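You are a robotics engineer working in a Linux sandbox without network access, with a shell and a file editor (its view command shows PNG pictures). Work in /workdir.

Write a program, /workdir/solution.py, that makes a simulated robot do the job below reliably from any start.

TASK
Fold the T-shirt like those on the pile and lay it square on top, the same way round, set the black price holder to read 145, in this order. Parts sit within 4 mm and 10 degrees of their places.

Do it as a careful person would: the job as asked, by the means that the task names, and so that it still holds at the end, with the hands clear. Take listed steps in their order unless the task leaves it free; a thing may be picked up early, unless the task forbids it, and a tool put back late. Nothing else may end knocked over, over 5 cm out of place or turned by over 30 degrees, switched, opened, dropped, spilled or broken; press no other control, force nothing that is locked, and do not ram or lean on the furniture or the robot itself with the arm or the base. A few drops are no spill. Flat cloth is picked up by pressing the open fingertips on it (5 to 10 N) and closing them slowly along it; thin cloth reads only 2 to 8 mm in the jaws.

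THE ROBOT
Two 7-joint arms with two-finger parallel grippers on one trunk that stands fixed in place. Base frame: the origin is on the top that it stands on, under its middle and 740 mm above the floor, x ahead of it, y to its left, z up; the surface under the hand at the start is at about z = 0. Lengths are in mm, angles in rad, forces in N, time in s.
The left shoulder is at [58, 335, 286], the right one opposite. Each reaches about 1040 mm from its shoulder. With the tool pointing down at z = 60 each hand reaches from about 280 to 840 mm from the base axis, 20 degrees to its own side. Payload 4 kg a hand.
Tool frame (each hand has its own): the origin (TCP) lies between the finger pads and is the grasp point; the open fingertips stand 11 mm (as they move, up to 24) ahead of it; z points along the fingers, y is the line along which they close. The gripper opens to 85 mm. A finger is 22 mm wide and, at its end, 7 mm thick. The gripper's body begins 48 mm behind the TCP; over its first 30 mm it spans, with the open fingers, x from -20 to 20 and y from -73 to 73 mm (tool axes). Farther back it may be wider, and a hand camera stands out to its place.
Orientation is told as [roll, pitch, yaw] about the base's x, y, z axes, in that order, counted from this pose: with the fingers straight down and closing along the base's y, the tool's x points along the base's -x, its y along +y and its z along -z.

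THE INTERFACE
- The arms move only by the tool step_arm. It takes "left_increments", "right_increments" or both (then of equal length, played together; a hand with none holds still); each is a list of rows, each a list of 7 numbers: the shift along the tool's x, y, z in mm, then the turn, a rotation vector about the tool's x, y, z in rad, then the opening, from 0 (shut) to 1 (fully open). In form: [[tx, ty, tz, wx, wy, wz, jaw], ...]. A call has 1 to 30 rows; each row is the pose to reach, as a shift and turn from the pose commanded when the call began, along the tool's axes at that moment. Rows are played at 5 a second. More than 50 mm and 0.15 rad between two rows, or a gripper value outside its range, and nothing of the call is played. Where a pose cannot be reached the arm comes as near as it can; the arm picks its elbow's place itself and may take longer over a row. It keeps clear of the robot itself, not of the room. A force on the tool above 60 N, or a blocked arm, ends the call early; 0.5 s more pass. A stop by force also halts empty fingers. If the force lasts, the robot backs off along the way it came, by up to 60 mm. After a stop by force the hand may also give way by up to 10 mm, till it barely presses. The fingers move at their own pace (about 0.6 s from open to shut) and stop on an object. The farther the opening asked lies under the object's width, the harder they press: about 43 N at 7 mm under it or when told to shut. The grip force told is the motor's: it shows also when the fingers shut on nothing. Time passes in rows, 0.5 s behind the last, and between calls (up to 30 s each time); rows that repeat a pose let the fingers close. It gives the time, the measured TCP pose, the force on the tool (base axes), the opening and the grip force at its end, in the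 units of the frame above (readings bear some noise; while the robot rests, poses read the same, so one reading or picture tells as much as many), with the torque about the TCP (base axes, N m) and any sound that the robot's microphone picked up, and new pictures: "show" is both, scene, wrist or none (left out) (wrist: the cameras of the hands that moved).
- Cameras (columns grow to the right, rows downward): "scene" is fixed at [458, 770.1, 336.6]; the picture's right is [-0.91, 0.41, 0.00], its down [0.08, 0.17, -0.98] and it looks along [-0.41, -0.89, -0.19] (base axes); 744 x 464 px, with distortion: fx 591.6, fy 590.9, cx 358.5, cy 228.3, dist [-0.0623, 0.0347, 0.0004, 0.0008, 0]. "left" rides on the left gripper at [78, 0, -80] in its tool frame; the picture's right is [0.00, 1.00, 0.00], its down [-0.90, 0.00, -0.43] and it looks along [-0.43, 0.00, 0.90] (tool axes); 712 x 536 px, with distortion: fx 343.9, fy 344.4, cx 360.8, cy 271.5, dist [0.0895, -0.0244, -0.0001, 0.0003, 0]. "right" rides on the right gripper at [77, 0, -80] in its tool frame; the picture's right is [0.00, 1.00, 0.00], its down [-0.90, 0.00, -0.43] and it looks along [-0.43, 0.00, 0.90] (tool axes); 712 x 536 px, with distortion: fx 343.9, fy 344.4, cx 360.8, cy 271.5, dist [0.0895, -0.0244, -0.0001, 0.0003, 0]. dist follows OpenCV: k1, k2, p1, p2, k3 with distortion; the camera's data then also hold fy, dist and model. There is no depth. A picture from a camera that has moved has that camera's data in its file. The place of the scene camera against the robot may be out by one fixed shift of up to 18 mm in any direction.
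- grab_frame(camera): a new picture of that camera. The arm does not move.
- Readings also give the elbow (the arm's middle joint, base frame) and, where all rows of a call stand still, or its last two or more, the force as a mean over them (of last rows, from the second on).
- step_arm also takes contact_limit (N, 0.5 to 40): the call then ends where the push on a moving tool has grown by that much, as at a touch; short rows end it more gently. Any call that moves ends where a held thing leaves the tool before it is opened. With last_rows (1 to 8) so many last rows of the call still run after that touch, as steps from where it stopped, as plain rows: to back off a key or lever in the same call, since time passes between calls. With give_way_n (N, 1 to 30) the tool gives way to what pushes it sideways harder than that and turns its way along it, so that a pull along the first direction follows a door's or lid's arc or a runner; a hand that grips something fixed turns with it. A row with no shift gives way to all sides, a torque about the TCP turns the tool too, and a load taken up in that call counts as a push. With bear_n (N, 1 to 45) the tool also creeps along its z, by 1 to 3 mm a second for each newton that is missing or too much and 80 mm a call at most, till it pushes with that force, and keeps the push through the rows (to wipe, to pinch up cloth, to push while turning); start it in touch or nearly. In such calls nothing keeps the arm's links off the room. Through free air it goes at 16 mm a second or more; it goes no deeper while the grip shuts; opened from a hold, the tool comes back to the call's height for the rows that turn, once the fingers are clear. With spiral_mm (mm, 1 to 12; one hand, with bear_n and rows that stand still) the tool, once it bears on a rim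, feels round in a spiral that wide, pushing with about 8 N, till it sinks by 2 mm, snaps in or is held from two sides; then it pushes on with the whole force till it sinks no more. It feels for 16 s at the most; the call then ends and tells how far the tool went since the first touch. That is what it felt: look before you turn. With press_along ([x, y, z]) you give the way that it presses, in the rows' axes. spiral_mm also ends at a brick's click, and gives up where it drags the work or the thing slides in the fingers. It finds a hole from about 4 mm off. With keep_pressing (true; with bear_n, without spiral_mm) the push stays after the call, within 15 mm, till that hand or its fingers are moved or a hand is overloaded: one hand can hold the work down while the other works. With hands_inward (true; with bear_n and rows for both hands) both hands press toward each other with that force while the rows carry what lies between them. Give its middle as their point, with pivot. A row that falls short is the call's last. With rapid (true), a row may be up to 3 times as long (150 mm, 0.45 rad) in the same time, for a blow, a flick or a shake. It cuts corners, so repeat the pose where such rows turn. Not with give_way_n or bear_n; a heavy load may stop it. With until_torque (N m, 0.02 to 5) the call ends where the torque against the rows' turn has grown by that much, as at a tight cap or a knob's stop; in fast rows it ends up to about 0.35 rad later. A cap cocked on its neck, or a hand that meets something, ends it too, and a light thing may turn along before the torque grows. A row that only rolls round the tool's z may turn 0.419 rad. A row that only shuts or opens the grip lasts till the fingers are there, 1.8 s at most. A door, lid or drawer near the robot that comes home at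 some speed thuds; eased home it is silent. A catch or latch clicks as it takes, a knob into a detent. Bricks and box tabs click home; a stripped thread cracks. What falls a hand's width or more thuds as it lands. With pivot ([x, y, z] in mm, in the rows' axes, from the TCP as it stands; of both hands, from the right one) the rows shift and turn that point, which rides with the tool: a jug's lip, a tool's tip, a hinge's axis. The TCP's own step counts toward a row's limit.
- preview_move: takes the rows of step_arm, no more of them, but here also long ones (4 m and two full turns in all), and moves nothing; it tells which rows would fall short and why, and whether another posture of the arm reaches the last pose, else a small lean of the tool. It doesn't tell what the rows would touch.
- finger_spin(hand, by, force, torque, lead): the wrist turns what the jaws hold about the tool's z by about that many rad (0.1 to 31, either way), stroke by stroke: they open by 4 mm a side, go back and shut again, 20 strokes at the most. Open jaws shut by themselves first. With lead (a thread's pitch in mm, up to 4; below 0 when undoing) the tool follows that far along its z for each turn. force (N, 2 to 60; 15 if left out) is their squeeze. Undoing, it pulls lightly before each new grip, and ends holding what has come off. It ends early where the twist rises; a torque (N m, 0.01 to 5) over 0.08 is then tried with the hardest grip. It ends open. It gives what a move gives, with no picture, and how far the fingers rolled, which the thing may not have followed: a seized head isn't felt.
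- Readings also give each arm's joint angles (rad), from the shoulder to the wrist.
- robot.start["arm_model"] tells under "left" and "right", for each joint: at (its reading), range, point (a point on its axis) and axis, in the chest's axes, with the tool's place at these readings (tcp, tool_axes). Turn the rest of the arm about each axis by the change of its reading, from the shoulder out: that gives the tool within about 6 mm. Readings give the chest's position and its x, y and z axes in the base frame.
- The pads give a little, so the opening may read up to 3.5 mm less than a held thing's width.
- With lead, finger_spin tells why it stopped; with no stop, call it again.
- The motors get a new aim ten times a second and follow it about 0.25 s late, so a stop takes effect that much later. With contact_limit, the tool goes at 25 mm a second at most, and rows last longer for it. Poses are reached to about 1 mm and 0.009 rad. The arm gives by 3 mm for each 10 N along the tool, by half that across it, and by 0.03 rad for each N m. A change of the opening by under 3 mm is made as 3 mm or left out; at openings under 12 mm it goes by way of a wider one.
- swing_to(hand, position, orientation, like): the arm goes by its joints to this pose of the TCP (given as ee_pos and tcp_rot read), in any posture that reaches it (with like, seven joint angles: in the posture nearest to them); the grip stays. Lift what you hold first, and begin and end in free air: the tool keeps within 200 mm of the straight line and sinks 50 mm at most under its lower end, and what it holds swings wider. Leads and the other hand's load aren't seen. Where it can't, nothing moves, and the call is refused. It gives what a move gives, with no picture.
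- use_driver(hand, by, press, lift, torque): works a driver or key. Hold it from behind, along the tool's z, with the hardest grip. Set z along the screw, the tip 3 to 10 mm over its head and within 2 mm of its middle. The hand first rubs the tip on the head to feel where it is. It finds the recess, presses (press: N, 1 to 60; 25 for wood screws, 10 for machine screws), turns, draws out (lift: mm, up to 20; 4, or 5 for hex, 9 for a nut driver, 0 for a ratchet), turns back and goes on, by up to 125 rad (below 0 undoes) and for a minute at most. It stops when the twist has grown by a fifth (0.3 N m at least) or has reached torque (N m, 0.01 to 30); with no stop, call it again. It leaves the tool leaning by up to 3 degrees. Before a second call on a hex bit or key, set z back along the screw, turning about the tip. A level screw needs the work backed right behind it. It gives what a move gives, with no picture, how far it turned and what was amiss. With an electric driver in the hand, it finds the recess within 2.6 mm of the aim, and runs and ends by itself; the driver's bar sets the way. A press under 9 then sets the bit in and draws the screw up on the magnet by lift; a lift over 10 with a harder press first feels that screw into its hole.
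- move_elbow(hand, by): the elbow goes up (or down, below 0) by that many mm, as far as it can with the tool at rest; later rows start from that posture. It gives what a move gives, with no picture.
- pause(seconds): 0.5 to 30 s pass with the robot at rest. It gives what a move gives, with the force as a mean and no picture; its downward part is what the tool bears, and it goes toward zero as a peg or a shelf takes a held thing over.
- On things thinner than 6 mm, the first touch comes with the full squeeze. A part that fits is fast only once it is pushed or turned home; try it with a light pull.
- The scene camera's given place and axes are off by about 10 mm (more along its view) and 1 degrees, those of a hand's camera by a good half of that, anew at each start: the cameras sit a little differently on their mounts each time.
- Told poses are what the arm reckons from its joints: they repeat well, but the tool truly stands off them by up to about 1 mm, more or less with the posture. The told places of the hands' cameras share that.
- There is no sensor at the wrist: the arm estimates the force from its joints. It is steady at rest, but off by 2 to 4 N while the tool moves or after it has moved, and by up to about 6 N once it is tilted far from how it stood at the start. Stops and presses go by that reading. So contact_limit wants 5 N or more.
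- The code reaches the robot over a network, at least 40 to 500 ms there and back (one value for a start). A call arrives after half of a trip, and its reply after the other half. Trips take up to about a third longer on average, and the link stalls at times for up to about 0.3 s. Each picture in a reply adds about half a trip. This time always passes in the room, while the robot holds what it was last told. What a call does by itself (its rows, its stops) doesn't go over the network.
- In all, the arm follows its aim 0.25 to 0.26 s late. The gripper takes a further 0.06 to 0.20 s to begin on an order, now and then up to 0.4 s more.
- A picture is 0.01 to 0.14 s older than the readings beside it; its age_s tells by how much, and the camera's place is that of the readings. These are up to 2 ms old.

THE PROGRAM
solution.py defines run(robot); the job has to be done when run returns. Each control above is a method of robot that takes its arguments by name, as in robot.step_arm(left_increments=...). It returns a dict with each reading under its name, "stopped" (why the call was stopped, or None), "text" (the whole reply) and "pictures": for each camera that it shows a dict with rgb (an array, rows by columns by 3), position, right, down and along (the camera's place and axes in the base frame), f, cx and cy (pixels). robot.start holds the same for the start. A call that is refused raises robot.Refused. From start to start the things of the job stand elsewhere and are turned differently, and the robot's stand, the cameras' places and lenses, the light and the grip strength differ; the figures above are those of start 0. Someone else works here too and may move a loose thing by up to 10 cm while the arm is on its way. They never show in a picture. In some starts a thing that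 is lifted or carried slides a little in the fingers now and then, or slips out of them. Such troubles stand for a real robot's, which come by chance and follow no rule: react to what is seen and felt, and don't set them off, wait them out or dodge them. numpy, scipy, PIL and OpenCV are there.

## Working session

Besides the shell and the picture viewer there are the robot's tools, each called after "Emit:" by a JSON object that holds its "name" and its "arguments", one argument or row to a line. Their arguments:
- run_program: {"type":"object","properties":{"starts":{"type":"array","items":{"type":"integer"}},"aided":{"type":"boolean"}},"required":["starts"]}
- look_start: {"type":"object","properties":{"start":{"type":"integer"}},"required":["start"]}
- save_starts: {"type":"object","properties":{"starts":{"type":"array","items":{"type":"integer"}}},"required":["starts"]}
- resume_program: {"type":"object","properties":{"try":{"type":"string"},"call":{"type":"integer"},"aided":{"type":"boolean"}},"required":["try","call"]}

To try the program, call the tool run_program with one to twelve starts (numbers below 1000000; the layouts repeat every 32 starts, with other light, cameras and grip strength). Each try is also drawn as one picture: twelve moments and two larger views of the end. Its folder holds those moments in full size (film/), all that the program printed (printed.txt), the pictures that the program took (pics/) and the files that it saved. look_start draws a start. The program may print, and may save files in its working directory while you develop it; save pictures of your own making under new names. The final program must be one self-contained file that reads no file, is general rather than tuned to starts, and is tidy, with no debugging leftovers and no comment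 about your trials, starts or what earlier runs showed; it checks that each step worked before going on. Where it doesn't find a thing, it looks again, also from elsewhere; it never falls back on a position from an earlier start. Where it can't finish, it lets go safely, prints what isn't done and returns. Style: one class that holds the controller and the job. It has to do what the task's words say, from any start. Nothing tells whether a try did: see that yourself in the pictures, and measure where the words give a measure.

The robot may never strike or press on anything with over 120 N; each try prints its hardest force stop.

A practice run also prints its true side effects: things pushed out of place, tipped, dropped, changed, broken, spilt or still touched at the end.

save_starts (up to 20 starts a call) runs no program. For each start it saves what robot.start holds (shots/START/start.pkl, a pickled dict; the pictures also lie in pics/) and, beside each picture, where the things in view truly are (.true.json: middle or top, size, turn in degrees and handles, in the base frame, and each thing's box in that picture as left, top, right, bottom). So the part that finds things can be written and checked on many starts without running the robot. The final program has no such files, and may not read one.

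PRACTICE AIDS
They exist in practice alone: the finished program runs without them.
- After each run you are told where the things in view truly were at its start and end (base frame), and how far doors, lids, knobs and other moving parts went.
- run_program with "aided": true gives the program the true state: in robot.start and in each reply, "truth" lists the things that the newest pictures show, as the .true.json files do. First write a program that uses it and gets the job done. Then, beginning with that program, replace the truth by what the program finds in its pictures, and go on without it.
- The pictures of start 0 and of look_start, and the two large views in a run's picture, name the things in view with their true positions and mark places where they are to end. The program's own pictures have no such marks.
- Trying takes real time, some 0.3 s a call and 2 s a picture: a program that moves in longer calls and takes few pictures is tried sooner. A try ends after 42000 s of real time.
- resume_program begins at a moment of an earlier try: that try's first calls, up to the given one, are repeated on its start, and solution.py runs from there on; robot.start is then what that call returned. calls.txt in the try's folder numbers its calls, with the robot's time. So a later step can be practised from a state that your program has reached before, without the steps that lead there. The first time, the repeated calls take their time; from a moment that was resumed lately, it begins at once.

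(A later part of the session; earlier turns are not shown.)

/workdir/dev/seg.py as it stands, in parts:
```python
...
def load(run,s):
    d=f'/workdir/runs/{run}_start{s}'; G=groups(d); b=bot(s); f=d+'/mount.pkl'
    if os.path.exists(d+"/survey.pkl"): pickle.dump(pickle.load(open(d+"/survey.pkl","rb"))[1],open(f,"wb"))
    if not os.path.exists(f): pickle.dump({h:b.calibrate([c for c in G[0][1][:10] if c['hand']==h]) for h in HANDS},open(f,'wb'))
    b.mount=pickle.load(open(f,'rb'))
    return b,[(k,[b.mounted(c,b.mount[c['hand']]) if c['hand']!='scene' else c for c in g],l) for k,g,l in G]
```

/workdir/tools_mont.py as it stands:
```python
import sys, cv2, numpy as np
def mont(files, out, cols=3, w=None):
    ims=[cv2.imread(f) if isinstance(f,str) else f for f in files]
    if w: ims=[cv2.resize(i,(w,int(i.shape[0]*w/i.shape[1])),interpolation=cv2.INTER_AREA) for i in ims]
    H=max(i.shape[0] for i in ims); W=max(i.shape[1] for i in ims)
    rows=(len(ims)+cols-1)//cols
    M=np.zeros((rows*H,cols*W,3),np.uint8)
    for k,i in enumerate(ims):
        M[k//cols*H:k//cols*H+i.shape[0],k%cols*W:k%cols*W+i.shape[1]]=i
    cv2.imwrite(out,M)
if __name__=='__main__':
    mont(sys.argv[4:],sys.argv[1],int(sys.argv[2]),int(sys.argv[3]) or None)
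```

```bash
cd /workdir && cat dev/rig.py dev/exp.py dev/ed.py solution.py
```

```text
"""dev harness: logging, pickled pictures, resume support"""
import numpy as np, cv2, os, time, pickle, json, builtins, sys
import job
from job import *
np.set_printoptions(suppress=True,linewidth=200,precision=2)
def log(*a,**k):
    with open('log.txt','a') as f: builtins.print(*a,file=f)
job.print=log
def start_no():
    return int(os.getcwd().split('start')[-1].split('_')[0])
class Dev(Job):
    def __init__(s,robot):
        resumed='arm_model' not in robot.start
        if resumed:
            st=pickle.load(open('/workdir/shots/1/start.pkl','rb'))
            robot.start['arm_model']=st['arm_model']; robot.start.setdefault('chest position',st['chest position'])
        s.n=0; s.quiet=False; s.t0=time.time()
        Job.__init__(s,robot)
        if resumed: s.jaw={h:(0. if s.now[h+'_grasp_force']>5 else min(1,s.now[h+'_finger_gap']/85)) for h in HANDS}
    def call(s,name,**kw):
        t=time.time(); r=Job.call(s,name,**kw); s.n+=1
        if r.get('truth'): s.truth=r['truth']
        for cam,c in (r.get('pictures') or {}).items():
            pickle.dump((c,r.get('truth'),{k:v for k,v in s.now.items() if k not in('pictures','truth','text')}),open(f'm{s.n:03d}_{cam}.pkl','wb'))
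        if s.quiet: return r
        extra=[l for l in r['text'].split('\n') if not any(l.startswith(k) for k in('clock','left_','right_','chest','left joints','right joints'))]
        hs=[h for h in HANDS if h+'_increments' in kw or kw.get('hand')==h]
        log(f"[{s.n}] {name[:4]} t={r.get('clock')} T={time.time()-s.t0:.0f}",*(f"{h[0]}{s.pose(h)[:3].round().astype(int).tolist()}{s.pose(h)[3:].round(2).tolist()} F{np.round(s.now[h+'_contact_force']).astype(int).tolist()} g{s.now[h+'_finger_gap']}".replace(' ','') for h in hs),r['stopped'] or '',' | '.join(extra)[:300] if name!='grab_frame' else kw['camera'])
        return r
def ortho(c,z=4,x0=50,x1=650,y0=-600,y1=250,s=1.):
    XX,YY=np.meshgrid(np.arange(x0,x1,s),np.arange(y0,y1,s),indexing='ij')
    uv=Job.project(c,np.stack([XX,YY,XX*0+z],-1)).astype(np.float32)
    return cv2.remap(c['rgb'],uv[...,0],uv[...,1],cv2.INTER_LINEAR)
def boxes_from(truth):
    B={}
    for i,t in enumerate(truth):
        if 'size' in t and t['name'] in('price holder','number tile','folded t-shirt','number board'):
            B[t['name']+str(i)]=(*t['centre'][:2],np.radians(t['yaw']),t['size'][0]/2,t['size'][1]/2,t['foot_top_z'][1] if t['name']!='number board' else 6)
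    return B
def offline(s):
    from plotlay import things
    class R: pass
    r=R(); r.start=pickle.load(open(f'/workdir/shots/{s}/start.pkl','rb')); b=Job(r); b.boxes.update(boxes_from(things(s))); return b
def show(pl):
    return f'cost {pl[0]:.1f} worst {pl[1]:.1f} '+' ; '.join(h[0]+' '+' '.join(str(w[h][3:].round(2).tolist()).replace(' ','') for w in pl[2]) for h in pl[2][0])
def look(b,name):
    b.travel({'right':np.array([330,-330,400,-1.57,0,0.15,1]),'left':np.array([400,100,360,-.5,0,0,1])})
    c=b.picture('right'); cv2.imwrite(name+'.png',ortho(c)[...,::-1]); own(b); return c
def own(b):
    for t in b.truth:
        if t['name']=='blue t-shirt': log('own',np.array(t['own_corners']).astype(int).tolist(),'neck',t['neck'],'open',t['lies_open'],'top',t['top_z'],'corners',np.array(t['corners']).astype(int).tolist()); return t
def fold(p,q,hgt,lead=.4,z0=0,z1=14):
    p,q=np.array(p,float),np.array(q,float); d=unit(q-p)
    return [aim(p,z0+75),aim(p,z0,free=(.05,.6,.05)),aim(p+(q-p)*.15,hgt*.7+z0),aim((p+q)/2,hgt+z0),aim(p+(q-p)*.85,hgt*.7+z1/2,lean=-d*lead*.7),aim(q,z1,lean=-d*lead),aim(q+d*20,z1+80,lean=-d*lead)]
def lookpile(b,name,c=(383,67)):
    b.travel({'left':np.array([c[0],c[1]-60,400,-1.57,0,0.15,1]),'right':np.array([400,-400,360,0,0,0,1])})
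    c=b.picture('left'); cv2.imwrite(name+'.png',ortho(c,z=80,x0=150,x1=600,y0=-200,y1=330,s=.7)[...,::-1]); own(b); return c

def setup(b,S=None):
    if S is None: S=b.survey()
    pickle.dump((S,b.mount),open('survey.pkl','wb')); return b.map_table(S)
def resume_setup(b,run):
    S,b.mount=pickle.load(open(f'/workdir/runs/{run}_start{start_no()}/survey.pkl','rb')); return setup(b,S)
def snap(b,name,mv,grips=()):
    m,v=mv; im=np.nan_to_num(np.nanmean(v,0)).astype(np.uint8)[...,::-1].copy(); P=lambda p:(int((p[1]+820)/2),int((p[0]+80)/2))
    cv2.drawContours(im,cv2.findContours(m.astype(np.uint8),0,1)[0],-1,(255,255,255),1)
    for p,n in grips: cv2.line(im,P(p-17*n),P(p+17*n),(0,0,255),2)
    t=[t for t in getattr(b,'truth',[]) if t['name']=='blue t-shirt']
    for k,c in enumerate(t[0]['own_corners'] if t else []): cv2.circle(im,P(c),3,[(0,255,255),(0,160,255),(255,0,255),(255,160,255)][k],-1)
    cv2.putText(im,f'{start_no()} {name}',(130,62),0,.45,(255,255,255))
    b.snaps=getattr(b,'snaps',0)+1
    cv2.imwrite(f's{b.snaps:02d}.png',im[50:370,125:445]); pickle.dump((m,v.astype(np.float16)[:,40:400,100:480],t,name),open(f's{b.snaps:02d}.pkl','wb'))

import warnings; warnings.simplefilter('ignore')
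CUR={}
def _note(kind,a=None,c=None):
    b=CUR.get('b')
    if kind in('pick','carry'):
        if a[1]>8 or kind=='pick': log(kind,show(a)[:260])
    elif kind in('look','trail'): snap(b,kind,a,c or ())
    elif kind in('apex','hem','quarter','grips'):
        log('DO',kind); f=f's{b.snaps:02d}.png'; im=cv2.imread(f); P=lambda p:(int((p[1]+820)/2)-125,int((p[0]+80)/2)-50)
        for p,n in c: cv2.line(im,P(p-17*n),P(p+17*n),(0,0,255),2)
        cv2.putText(im,kind,(100,12),0,.45,(255,255,0)); cv2.imwrite(f,im)
    elif kind in('strip','packet'):
        log(kind.upper(),a); f=f's{b.snaps:02d}.png'; im=cv2.imread(f); q=placed(ring(*a[1],0)[:,0,:2],c); cv2.polylines(im,[np.c_[(q[:,1]+820)/2-125,(q[:,0]+80)/2-50].astype(np.int32)],True,(0,255,0)); cv2.imwrite(f,im)
    elif kind=='tile':
        tcp,T=b.tool(a); L=[t for t in b.now.get('truth') or getattr(b,'truth',[]) if t['name']=='number tile']
        if L: t=min(L,key=lambda t:np.linalg.norm(t['centre']-tcp)); log('INHAND',((t['centre']-tcp)@T).round(1),t['yaw'],t['tilt'],b.now[a+'_finger_gap'])
    elif kind=='scene':
        if getattr(b,'film',0): b.call('grab_frame',camera='scene')
    elif kind=='hemfit':
        log('FIT',a)
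        if b is not None and getattr(b,'snaps',0):
            f=f's{b.snaps:02d}.png'; im=cv2.imread(f); q=placed(SHIRT,c); cv2.polylines(im,[np.c_[(q[:,1]+820)/2-125,(q[:,0]+80)/2-50].astype(np.int32)],True,(0,255,0)); cv2.imwrite(f,im)
    else: log(kind.upper(),a)
job.note=_note
_init=Dev.__init__
def _i(s,robot): _init(s,robot); CUR['b']=s
Dev.__init__=_i

def verdict(b):
    t=[t for t in b.truth if t['name']=='blue t-shirt'][0]; P=max((t for t in b.truth if t['name']=='folded t-shirt'),key=lambda t:t['centre'][2])
    a=np.radians(P['yaw']+90); a=b.pile[2]+wrap(2*(a-b.pile[2]))/2; pl=np.r_[P['centre'][:2],a]
    log('VERDICT corners',local(np.array(t['corners']),pl).round().tolist(),'own',local(np.array(t['own_corners']),pl).round().tolist(),'neck',local(np.array(t['neck']),pl).round().tolist(),t['neck'][2],'top',t['top_z'],'pile',P['centre'],P['yaw'])
def pilepics(b):
    b.grip(HANDS,1.0); b.stand_by('right'); out=[]
    for yaw,lean in((b.pile[2]+np.pi/2,0),(b.pile[2]+np.pi,-.6),(b.pile[2]-np.pi/2,-.6)):
        out+=b.view('left',np.r_[b.pile[:2],85],yaw,300,lean)
    verdict(b); return out
def run_no(): return int(os.getcwd().split('/')[-1][:3])
from rig import *
def run(robot):
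    resumed='arm_model' not in robot.start
    b=Dev(robot); b.film=1
    resume_setup(b,'033') if resumed else setup(b)
    ok=b.fold_shirt(); log('FOLD',ok); b.put_down()
    if ok: pilepics(b)
    log('RESULT',ok,b.set_price()); b.travel({h: np.r_[b.rest(h), 1.0] for h in HANDS})
"""tiny editing helpers for job.py"""
P='/workdir/dev/job.py'; S=[open(P).read()]
def cut(a,b,new):
    s=S[0]; assert s.count(a)==1,(a,s.count(a)); i=s.index(a); j=s.index(b,i+1) if b else len(s); S[0]=s[:i]+new+s[j:]
def rep(a,b):
    assert S[0].count(a)==1,(a,S[0].count(a)); S[0]=S[0].replace(a,b)
def save(): compile(S[0],P,'exec'); open(P,'w').write(S[0])
import sys, importlib
sys.path.insert(0,'/workdir/dev')
def run(robot):
    import exp
    exp.run(robot)
```

```bash
cd /workdir && cat snaps.py pics.py tl.sh summ.sh; ls runs | tail -30; ls runs/045_start9 | head -100; grep -v '^\[' runs/045_start9/log.txt | cut -c1-260 | head -60
```

```text
import sys,glob,cv2,numpy as np
from tools_mont import mont
run=sys.argv[1]; cols=int(sys.argv[2]); w=int(sys.argv[3]); sel=sys.argv[4:]
D=sorted(glob.glob(f'/workdir/runs/{run}_start*'),key=lambda d:int(d.split('start')[-1])); ims=[]
for d in D:
    if sel and not sel[0].startswith('-') and d.split('start')[-1] not in sel: continue
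    F=sorted(glob.glob(d+'/s[0-9]*.png'))
    if sel and sel[0].startswith('-'): n=-int(sel[0]); F=F[-n:]; ims+=[cv2.imread(f) for f in F]+[np.zeros((320,320,3),np.uint8)]*(n-len(F))
    else: ims+=[cv2.imread(f) for f in F]
mont(ims,'/workdir/view/a.jpg',cols,w)
import sys,glob,pickle,cv2
from tools_mont import mont
# pics.py RUNDIR n cols w [x,y,w,h]
F=sorted(glob.glob(f'/workdir/runs/{sys.argv[1]}*/m*.pkl'))[-int(sys.argv[2]):]; ims=[pickle.load(open(f,'rb'))[0]['rgb'][...,::-1] for f in F]
if len(sys.argv)>5: x,y,w,h=map(int,sys.argv[5].split(',')); ims=[i[y:y+h,x:x+w] for i in ims]
mont(ims,'/workdir/view/b.jpg',int(sys.argv[3]),int(sys.argv[4])); print([f.split('/')[-1] for f in F])
#!/bin/bash
# tl.sh RUN regex width
for d in runs/$1_start*; do echo "== ${d##*start}"; grep -E "^($2)" $d/log.txt | sed -E 's/array//g; s/np.float(32|64)//g; s/ +/ /g; s/(\.[0-9]{2})[0-9]+/\1/g; s/[][()]//g' | cut -c1-${3:-170}; grep -A14 Traceback $d/printed.txt | tail -4; done
#!/bin/bash
for d in $(ls -d /workdir/runs/$1_start* | sort -t t -k3 -n); do echo "== ${d##*start} $(grep -o 'T=[0-9]*' $d/log.txt | tail -1) $(grep -c 'out of reach' $d/log.txt)oor $(grep -cE 'left the|slipp|lost' $d/log.txt)slip" $(grep -E "^(${2:-DO|SPAN|RESULT})" $d/log.txt | sed -E 's/(\.[0-9]{2})[0-9]+/\1/g; s/np.float64//g' | tr '\n' ';'); grep -A12 Traceback $d/printed.txt | tail -4; done
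033_start7
033_start9
034_start9
035_start9
036_start9
037_start9
038_start9
039_start9
040_start9
041_start9
042_start9
043_start102
043_start104
043_start106
043_start107
043_start111
043_start113
043_start117
043_start118
043_start123
043_start127
043_start96
043_start99
044_start128
044_start131
044_start136
044_start138
044_start143
044_start149
045_start9
calls.txt
film
film.png
log.txt
m003_left.pkl
m004_right.pkl
m006_left.pkl
m007_right.pkl
m009_left.pkl
m010_right.pkl
m012_left.pkl
m013_right.pkl
m015_left.pkl
m016_right.pkl
m018_left.pkl
m019_right.pkl
m032_left.pkl
m033_right.pkl
m043_left.pkl
m044_right.pkl
m057_left.pkl
m058_right.pkl
m061_left.pkl
m063_left.pkl
m065_left.pkl
m081_scene.pkl
m089_left.pkl
m091_left.pkl
m093_left.pkl
m097_right.pkl
m099_right.pkl
m101_right.pkl
m104_right.pkl
m106_right.pkl
m108_right.pkl
m110_right.pkl
m113_right.pkl
m115_right.pkl
m117_right.pkl
m119_right.pkl
m135_right.pkl
m137_right.pkl
m139_right.pkl
m142_right.pkl
m144_right.pkl
m146_right.pkl
m149_right.pkl
m151_right.pkl
m153_right.pkl
m155_right.pkl
m158_right.pkl
m174_right.pkl
m176_right.pkl
m178_right.pkl
m181_right.pkl
m183_right.pkl
m185_right.pkl
m188_right.pkl
m190_right.pkl
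m192_right.pkl
m194_right.pkl
m197_right.pkl
m213_right.pkl
m215_right.pkl
m217_right.pkl
m220_right.pkl
m222_right.pkl
m225_right.pkl
m227_right.pkl
pics
printed.txt
s01.pkl
s01.png
s02.pkl
s02.png
s03.pkl
s03.png
s04.pkl
s04.png
solution.py
survey.pkl
MAP (array([385.16,  69.7 ,  -2.8 ]), np.float32(0.86536473), np.float64(570.0), np.float64(-242.71584397451932))
FIT (np.float64(1.0), 34, np.float64(1.092224))
FLAT (array([ 169.48, -234.87,   -0.1 ]), array([0.75, 0.51, 0.62, 0.91, 0.99, 0.99]))
DO grips
pick cost 1.5 worst 0.3 l [-3.24,0.0,-0.0] [-3.24,0.0,-0.0] [-3.23,0.0,-0.01] [-3.23,0.02,-0.04] [-3.22,0.08,-0.25] [-3.22,0.14,-0.35] ; r [-0.34,-0.1,0.0] [-0.34,-0.36,0.01] [-0.34,-0.08,0.01] [-0.34,-0.03,0.05] [-0.34,-0.05,0.26] [-0.34,-0.07,0.36]
DO grips
pick cost 12.4 worst 2.0 l [0.21,-0.44,-0.12] [0.22,-0.45,-0.03] [0.22,-0.23,-0.02] [0.22,-0.2,-0.08] [0.23,-0.14,-0.27] [0.23,-0.13,-0.36] ; r [0.68,-0.37,-0.22] [0.69,-0.51,-0.01] [0.69,-0.05,-0.04] [0.69,0.01,-0.06] [0.69,-0.17,-0.19] [0.69,-0.26,-0.26]
STRIP (array([ 358.78, -252.48,   -0.11]), array([211.21,  81.72]), np.float64(0.962777474743735), np.float64(13.914235485945426))
DO grips
pick cost 5.0 worst 0.4 l [1.42,-0.08,-0.08] [1.42,-0.08,-0.04] [1.38,-0.08,-0.13] [1.34,-0.1,-0.47] [1.3,-0.09,-0.5] [1.26,-0.01,-0.39] [1.22,0.03,-0.36] [1.16,-0.04,-0.28] [1.12,-0.05,-0.21] ; r [-1.71,-0.0,0.0] [-1.71,-0.0,0.0] [-1.73,-0.0,0.03] [-1.75,-0.0
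PACKET (array([ 303.69, -262.45,    3.02]), array([120.88,  95.53]), np.float64(0.8614895608442381), np.float64(23.057679913452077), np.True_)
PILE (array([385.16,  69.7 ,  -2.8 ]), array([384.44,  66.65,  -2.81]), np.float32(0.85076), 3)
SCOOP ('left', array([5.79, 0.3 , 0.85, 3.14]))
SCOOP ('right', array([ 5.79, -0.4 ,  0.85,  0.  ]))
GAPS [5.3, 4.0]
GAPS [5.3, 5.6]
WIDER -0.9173874630135543
FOLD True
VERDICT corners [[121.0, 65.0], [-126.0, 75.0], [-99.0, -99.0], [118.0, -105.0]] own [[4.0, 70.0], [40.0, -45.0], [46.0, -2.0], [72.0, -43.0]] neck [121.0, -16.0] 47.0 top 111.0 pile [383.0, 67.0, 58.0] 108.0
HOLDER (array([ 282.39, -528.22,   29.57,    0.58,   -0.04,   -0.03]), np.float64(0.5761770966087097))
READ [(np.float32(0.89), '1', [463.0, -514.0]), (np.float32(0.88), '5', [458.0, -595.0]), (np.float32(0.76), '4', [400.0, -551.0]), (0.0, '5', [463.0, -514.0]), (0.0, '5', [458.0, -595.0])]
TILES {'4': array([ 399.98, -551.26,   62.43,    1.51,   -0.  ,   -0.  ]), '5': array([ 458.38, -595.15,   62.31,    1.52,    0.  ,   -0.01]), '1': array([ 462.82, -514.22,   62.64,    1.52,   -0.  ,   -0.  ])}
INHAND [-0.   0.5 26. ] 33.0 3 5.9
SHORT [0.43 0.7  1.58]
HOLDER (array([ 282.67, -527.55,   29.62,    0.58,   -0.04,   -0.04]), np.float64(0.5486854858116873))
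READ [(np.float32(0.88), '1', [463.0, -514.0]), (np.float32(0.81), '5', [459.0, -595.0]), (0.0, '5', [459.0, -595.0]), (0.0, '5', [463.0, -514.0])]
TILES {'5': array([ 458.98, -595.2 ,   62.13,    1.52,    0.  ,   -0.  ]), '1': array([ 463.17, -514.01,   62.8 ,    1.52,   -0.  ,   -0.  ])}
INHAND [ 0.2 -0.  26.1] 33.0 3 5.9
SHORT [0.19 0.32 1.43]
HOLDER (array([ 282.8 , -527.24,   29.85,    0.58,   -0.03,   -0.04]), np.float64(0.5315655148933301))
READ [(np.float32(0.83), '5', [459.0, -595.0]), (np.float32(0.3), '4', [253.0, -685.0]), (0.0, '5', [253.0, -685.0]), (0.0, '5', [459.0, -595.0])]
TILES {'5': array([ 458.72, -595.04,   62.31,    1.51,    0.  ,   -0.  ])}
INHAND [-0.7 -0.3 24. ] 33.0 3 5.9
SHORT [ 0.5  -0.15  0.4 ]
HOLDER (array([ 283.48, -526.42,   31.95,    0.58,   -0.02,   -0.06]), np.float64(0.5041358956689328))
SEATED {'1': (np.float32(0.87468165), '1'), '4': (np.float32(0.7617202), '4'), '5': (np.float32(0.8772028), '5')}
RESULT True True
```

```bash
cd /workdir && python3 - <<'E'
import cv2,glob,numpy as np
from tools_mont import mont
ims=[cv2.imread(f) for f in sorted(glob.glob('runs/045_start9/s0*.png'))]
mont(ims,'view/a.jpg',4,400)
E
ls runs/039_start9 runs/035_start9 runs/042_start9 | head -80; cat tools_mont.py
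```

```text
runs/035_start9:
calls.txt
film
film.png
log.txt
m003_left.pkl
m004_right.pkl
m014_left.pkl
m015_right.pkl
m024_left.pkl
m025_right.pkl
m035_left.pkl
m036_right.pkl
m044_scene.pkl
m047_scene.pkl
m049_scene.pkl
m051_scene.pkl
m056_left.pkl
m058_left.pkl
m060_left.pkl
m061_scene.pkl
pics
printed.txt
s01.pkl
s01.png
s02.pkl
s02.png
s03.pkl
s03.png
s04.pkl
s04.png
solution.py
survey.pkl

runs/039_start9:
calls.txt
film
film.png
log.txt
m002_left.pkl
m003_right.pkl
m013_left.pkl
m014_right.pkl
m018_right.pkl
m021_right.pkl
m024_right.pkl
pics
printed.txt
s01.pkl
s01.png
s02.pkl
s02.png
solution.py
survey.pkl

runs/042_start9:
calls.txt
film
film.png
log.txt
m010_scene.pkl
m012_scene.pkl
m019_left.pkl
m021_left.pkl
m023_left.pkl
pics
printed.txt
solution.py
survey.pkl
import sys, cv2, numpy as np
def mont(files, out, cols=3, w=None):
    ims=[cv2.imread(f) if isinstance(f,str) else f for f in files]
    if w: ims=[cv2.resize(i,(w,int(i.shape[0]*w/i.shape[1])),interpolation=cv2.INTER_AREA) for i in ims]
    H=max(i.shape[0] for i in ims); W=max(i.shape[1] for i in ims)
    rows=(len(ims)+cols-1)//cols
    M=np.zeros((rows*H,cols*W,3),np.uint8)
    for k,i in enumerate(ims):
        M[k//cols*H:k//cols*H+i.shape[0],k%cols*W:k%cols*W+i.shape[1]]=i
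    cv2.imwrite(out,M)
if __name__=='__main__':
    mont(sys.argv[4:],sys.argv[1],int(sys.argv[2]),int(sys.argv[3]) or None)
```

View /workdir/view/a.jpg

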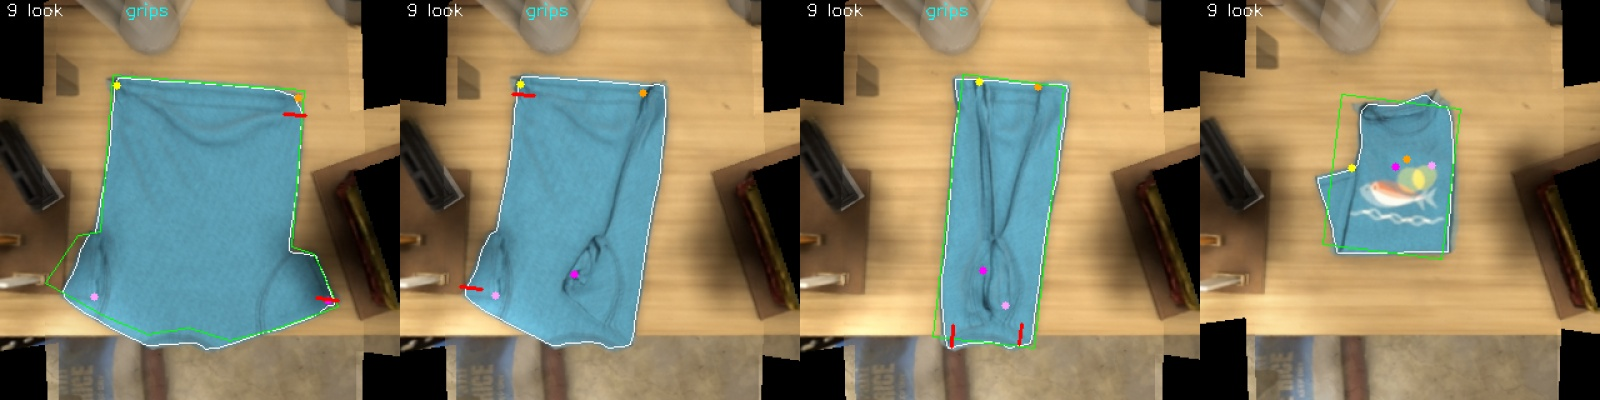

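```bash
cd /workdir && python3 - <<'E'
import cv2,glob,numpy as np,pickle
from tools_mont import mont
ims=[cv2.imread(f) for f in sorted(glob.glob('runs/035_start9/s0*.png'))[:3]+sorted(glob.glob('runs/039_start9/s0*.png'))[1:]]
ims=[cv2.resize(i,(400,400)) for i in ims]
for r in('042','045'):
  F=sorted(glob.glob(f'runs/{r}_start9/m*_left.pkl'))[-3:]
  for f in F[:2]:
    ims.append(cv2.resize(pickle.load(open(f,'rb'))[0]['rgb'][20:440,150:570,::-1],(400,400)))
mont(ims,'view/a.jpg',4,400)
E
grep -n "CREASE\|crease" dev/job_c5.py | head; grep -v '^\[' runs/042_start9/log.txt | cut -c1-260 | tail -8;  grep -v '^\[' runs/039_start9/log.txt | cut -c1-260 | tail -8; cat runs/042_start9/solution.py | head -5; ls dev
```

```text
32:CREASE = np.array([0.0, 98.0, 0.017])
534:        """Folds in what lies beyond the crease on one side, by the hem's corner and by the sleeve."""
541:            mirrored = placed(local([x, y], CREASE) * [1, -1], CREASE)
lane -254.25081967213114 558.0
SCOOP ('left', array([37.09, 16.85,  0.7 ,  0.7 ,  3.14]))
SCOOP ('right', array([9.47, 5.79, 0.2 , 0.85, 3.14]))
EXTRA 3.7860934705472715 145.87119242490994
VERDICT corners [[82.0, 113.0], [-102.0, 81.0], [-93.0, -83.0], [91.0, -104.0]] own [[66.0, 63.0], [75.0, -63.0], [24.0, 2.0], [-0.0, 61.0]] neck [102.0, 7.0] 70.0 top 110.0 pile [383.0, 67.0, 58.0] 108.0
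lane -254.25081967213114 558.0
STRIP [ 359.69 -258.73   -0.14] [209.66  87.09]
DO grips
pick cost 5.0 worst 0.4 l [-1.68,0.11,0.06] [-1.68,0.1,0.04] [-1.66,0.11,0.11] [-1.64,0.17,0.45] [-1.62,0.15,0.45] [-1.6,0.13,0.4] [-1.57,0.16,0.38] [-1.51,0.22,0.41] [-1.42,0.12,0.38] ; r [-1.74,-0.03,0.0] [-1.74,-0.03,0.0] [-1.76,-0.03,0.03] [-1.79,-0.03,0.2
own [[263, -263, 7], [249, -195, 12], [328, -240, 12], [331, -282, 14]] neck [227.0, -224.0, 2.0] open 0.26 top 39.0 corners [[238, -324, 10], [437, -309, 12], [421, -144, 16], [218, -152, 20]]
BOX [ 328.3  -229.54    3.21] [102.34  89.94]
import sys, importlib
sys.path.insert(0,'/workdir/dev')
def run(robot):
    import exp
    exp.run(robot)
__pycache__
bot.py
cal.py
dry.py
ed.py
exp.py
exp031.py
job.py
job_c5.py
job_m1.py
job_m7.py
kin.py
log.txt
map1.pkl
map13.pkl
map19.pkl
map2.pkl
map21.pkl
map24.pkl
map3.pkl
map4.pkl
map5.pkl
map7.pkl
map9.pkl
plotlay.py
rig.py
see.py
seg.py
t1.py
t10.py
t2.py
t3.py
t4.py
t5.py
t6.py
t7.py
t8.py
t9.py
var
ws.py
xfer.py
```

View /workdir/view/a.jpg

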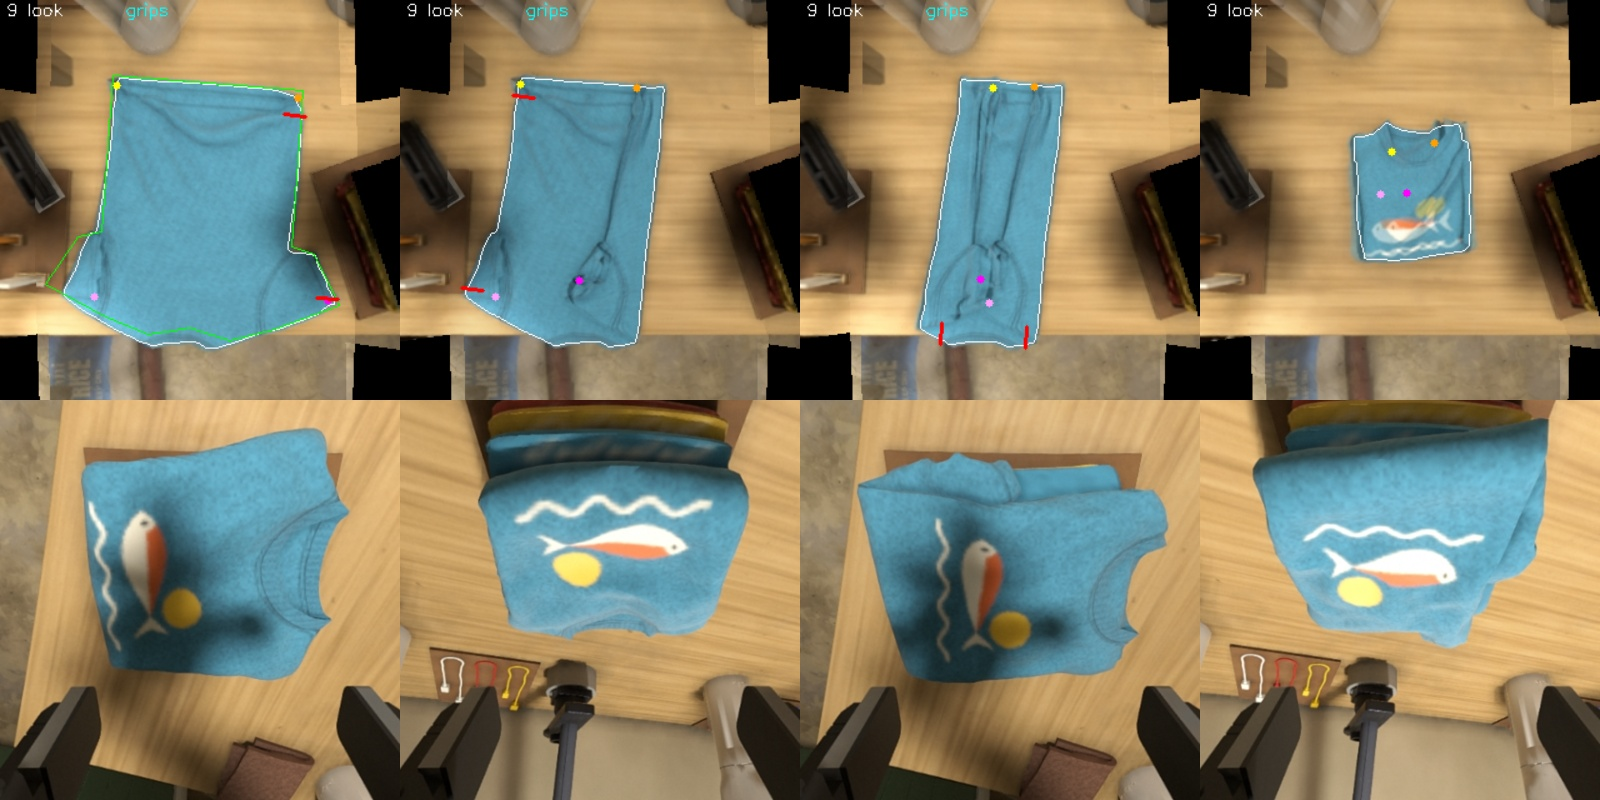

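```bash
cd /workdir && grep -E '^\[(4[4-9]|5[0-6])\]' runs/045_start9/log.txt | cut -c1-250; grep -E '^\[' runs/039_start9/log.txt | head -12 | cut -c1-250; ls runs/045_start9/film
```

```text
[44] grab t=None T=278  right
[45] step t=207.7 T=286 l[554,-217,80][1.42,-0.08,-0.08]F[-1,0,-1]g34.1 r[558,-325,79][-1.7,0.0,-0.01]F[-2,1,3]g33.5  
[46] step t=209.6 T=296 l[555,-216,7][1.42,-0.08,-0.04]F[-2,-1,0]g34.1 r[559,-326,8][-1.7,0.0,0.0]F[1,0,2]g33.5  
[47] step t=211.8 T=318 l[556,-218,4][1.42,-0.08,-0.04]F[-3,1,8]g34.4 r[560,-326,3][-1.7,-0.0,-0.0]F[0,1,8]g34.1  
[48] step t=214.4 T=350 l[556,-219,5][1.41,-0.08,-0.04]F[-2,0,8]g3.7 r[560,-325,4][-1.71,0.0,0.0]F[0,2,7]g0.3  
[49] step t=215.4 T=365 r[558,-326,77][-1.71,-0.0,0.0]F[0,2,0]g34.4  
[50] step t=216.6 T=382 r[550,-326,8][-1.71,0.0,-0.0]F[-1,0,1]g34.4  
[51] step t=218.8 T=418 r[550,-326,3][-1.71,0.0,-0.0]F[-3,0,8]g34.7  
[52] step t=221.4 T=469 r[552,-326,5][-1.71,0.01,0.0]F[-1,-2,8]g2.5  
[53] step t=227.8 T=574 l[216,-178,19][1.13,0.06,-0.17]F[-2,-2,-2]g3.1 r[219,-287,24][-1.85,0.12,-0.25]F[-1,1,3]g1.9  
[54] step t=229.0 T=587 l[216,-178,19][1.13,0.06,-0.17]F[-2,-1,-2]g34.4 r[219,-287,24][-1.85,0.12,-0.25]F[-1,1,3]g34.1  
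[55] step t=230.4 T=598 l[196,-175,99][1.08,-0.13,-0.26]F[0,-1,-1]g34.4 r[199,-286,104][-2.02,0.27,-0.11]F[-1,1,-1]g34.1  
[56] step t=232.8 T=609 l[345,-114,400][1.57,-0.12,0.0]F[-2,-1,-2]g85.2 r[345,-372,400][-1.57,-0.12,-0.0]F[0,2,1]g85.2  
[1] step t=167.5 T=9 l[370,-103,400][1.57,-0.12,-0.0]F[0,-2,-2]g85.2 r[370,-363,400][-1.57,-0.12,0.0]F[-1,2,1]g85.2  
[2] grab t=None T=10  left
[3] grab t=None T=10  right
[4] step t=176.6 T=19 l[555,-213,81][-1.68,0.11,0.07]F[-1,0,-2]g34.4 r[539,-359,80][-1.73,-0.03,-0.0]F[0,0,1]g34.4  
[5] step t=178.5 T=30 l[555,-212,8][-1.67,0.1,0.03]F[0,-1,0]g34.4 r[540,-359,8][-1.74,-0.03,0.0]F[1,0,2]g34.4  
[6] step t=180.7 T=52 l[557,-213,4][-1.67,0.11,0.03]F[-2,1,8]g34.7 r[540,-359,4][-1.74,-0.03,0.0]F[0,2,8]g34.4  
[7] step t=187.8 T=151 l[556,-214,5][-1.67,0.11,0.04]F[-3,0,8]g8.4 r[541,-359,4][-1.75,-0.03,0.01]F[1,1,8]g1.9  
[8] step t=193.8 T=223 l[246,-166,21][-1.4,0.17,0.34]F[0,-2,0]g3.7 r[229,-317,24][-1.73,0.06,-0.25]F[2,2,3]g0.3  
[9] step t=195.0 T=236 l[246,-166,20][-1.4,0.17,0.34]F[-1,-2,-2]g34.4 r[229,-317,24][-1.73,0.06,-0.25]F[1,2,3]g34.4  
[10] step t=196.8 T=248 l[227,-163,99][-1.39,0.21,0.38]F[0,1,-2]g34.4 r[210,-313,104][-1.73,0.1,-0.22]F[-1,1,3]g34.4  
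[11] step t=203.3 T=252 l[334,-118,326][0.83,-0.04,0.09]F[-2,-1,-1]g85.2 r[370,-364,401][-1.57,-0.12,0.0]F[0,-1,-2]g85.2  
[12] step t=205.4 T=254 l[370,-103,400][1.57,-0.11,0.0]F[0,-2,-1]g85.2 r[371,-363,399][-1.57,-0.12,0.0]F[0,-1,-2]g85.2  
00_0s.png
01_32s.png
02_56s.png
03_77s.png
04_97s.png
05_141s.png
06_194s.png
07_245s.png
08_295s.png
09_370s.png
10_464s.png
11_568s.png
```

```bash
cd /workdir && ./tl.sh 033 "FLAT|MAP|lane" 140 | tail -50; python3 snaps.py 033 4 400 -1
```

```text
== 13
lane -229.79 558.0
== 19
lane -273.71 560.0
== 2
lane -222.48 556.0
== 24
lane -226.41 560.0
== 4
lane -250.03 560.0
== 5
lane -247.73 558.0
== 7
lane -244.36 560.0
== 9
lane -254.27 558.0
```

View /workdir/view/a.jpg

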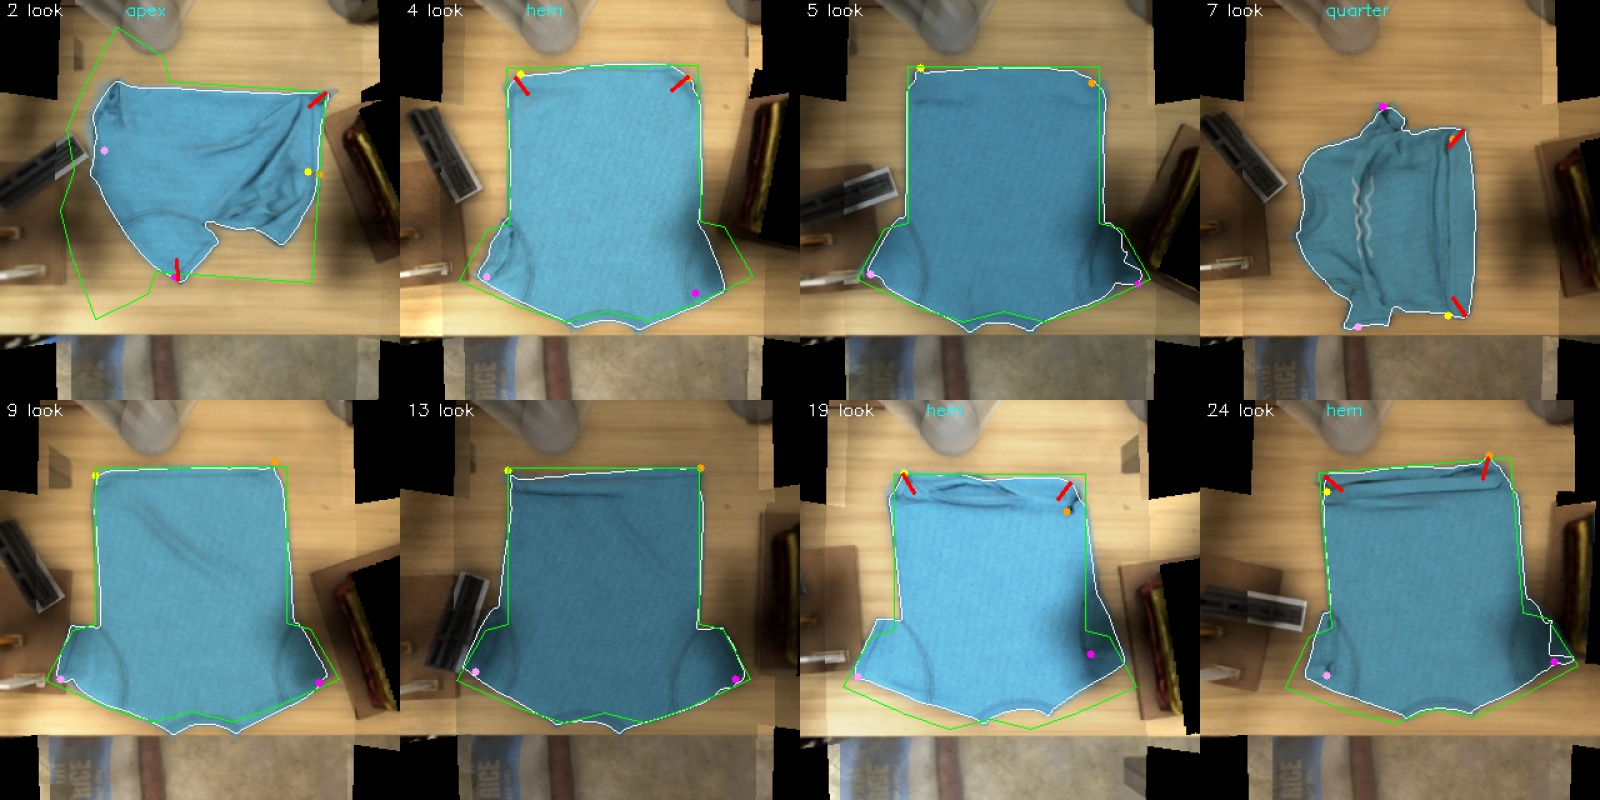

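```bash
cd /workdir && python3 - <<'E'
import glob,pickle,cv2
from tools_mont import mont
out=[]
for f in sorted(glob.glob('runs/0[12]*_start9/m*.pkl'))+sorted(glob.glob('runs/03[5-9]*_start9/m*.pkl'))+sorted(glob.glob('runs/030*/m*.pkl')):
    cam=f.split('_')[-1][:-4]
    if cam=='scene': continue
    try: c,t,n=pickle.load(open(f,'rb'))
    except Exception as e: continue
    if n.get(cam+'_finger_gap',85)<10: out.append((f,c['rgb'][...,::-1]))
print([o[0] for o in out][:20])
if out: mont([o[1] for o in out[:2]],'view/a.jpg',2,712)
E
cat dev/dry.py
```

```text
['runs/011_start9/m002_left.pkl', 'runs/011_start9/m003_right.pkl', 'runs/030_start1/m044_right.pkl', 'runs/030_start1/m047_right.pkl', 'runs/030_start1/m049_right.pkl', 'runs/030_start1/m059_right.pkl', 'runs/030_start1/m062_right.pkl', 'runs/030_start1/m064_right.pkl', 'runs/030_start13/m044_right.pkl', 'runs/030_start13/m047_right.pkl', 'runs/030_start13/m049_right.pkl', 'runs/030_start19/m044_right.pkl', 'runs/030_start19/m047_right.pkl', 'runs/030_start19/m049_right.pkl', 'runs/030_start19/m059_right.pkl', 'runs/030_start19/m062_right.pkl', 'runs/030_start19/m064_right.pkl', 'runs/030_start19/m074_right.pkl', 'runs/030_start19/m077_right.pkl', 'runs/030_start19/m079_right.pkl']
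from rig import *
class Dry(Job):
    def __init__(s,n):
        class R: pass
        r=R(); r.start=pickle.load(open(f'/workdir/shots/{n}/start.pkl','rb')); Job.__init__(s,r)
        s.__dict__.update(pickle.load(open(f'/workdir/dev/map{n}.pkl','rb'))); s.P={h:s.rest(h) for h in HANDS}; s.now=dict(s.now); s.worst=[]
    def pose(s,h): return s.P[h][:6].copy()
    def move(s,*ways,**k):
        for w in ways:
            for h,p in w.items():
                s.P[h]=np.array(p[:6],float)
                if len(p)>6: s.jaw[h]=p[6]; s.now[h+'_finger_gap']=7
            s.worst.append(int(s.strain(s.P).max()))
        return True
    def travel(s,g): s.move(g)
    def stretch(s,most=570): return True
    def locate_pile(s): pass
    def pinch(s,way,o): s.move({h:np.r_[p,0] for h,p in way.items()})
    def look(s,x=None): return s.mask,np.ones((2,)+GRID.shape[:2]+(3,))
    def rep(s,n): print('  ',n,s.worst); s.worst=[]; s.P={h:s.rest(h) for h in HANDS}; s.jaw={h:1 for h in HANDS}
if __name__=='__main__':
  for n in map(int,sys.argv[1:]):
    b=Dry(n); job.note=lambda k,a=None,c=None: k=='scoop' and print('    ',a); print(n,b.pile,b.lane,b.hem_x)
    pl=np.array([b.hem_x,b.lane,0 if b.ahead>0 else np.pi]); L=local(GRID,pl); b.mask=m=b.shape(L)>0
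    b.spread_by_hem(b.find_hem(m)[1],False); b.rep('hem')
    for side in(1,-1): b.fold_over(b.overhangs(m,pl,side)); b.rep('side')
    m=m&(abs(L[...,1])<86); b.fold_shoulders(pl,m); b.rep('sh')
    b.transfer(np.r_[placed([170,0],pl),pl[2]+np.pi],np.array([114,88])); b.rep('xfer')
```

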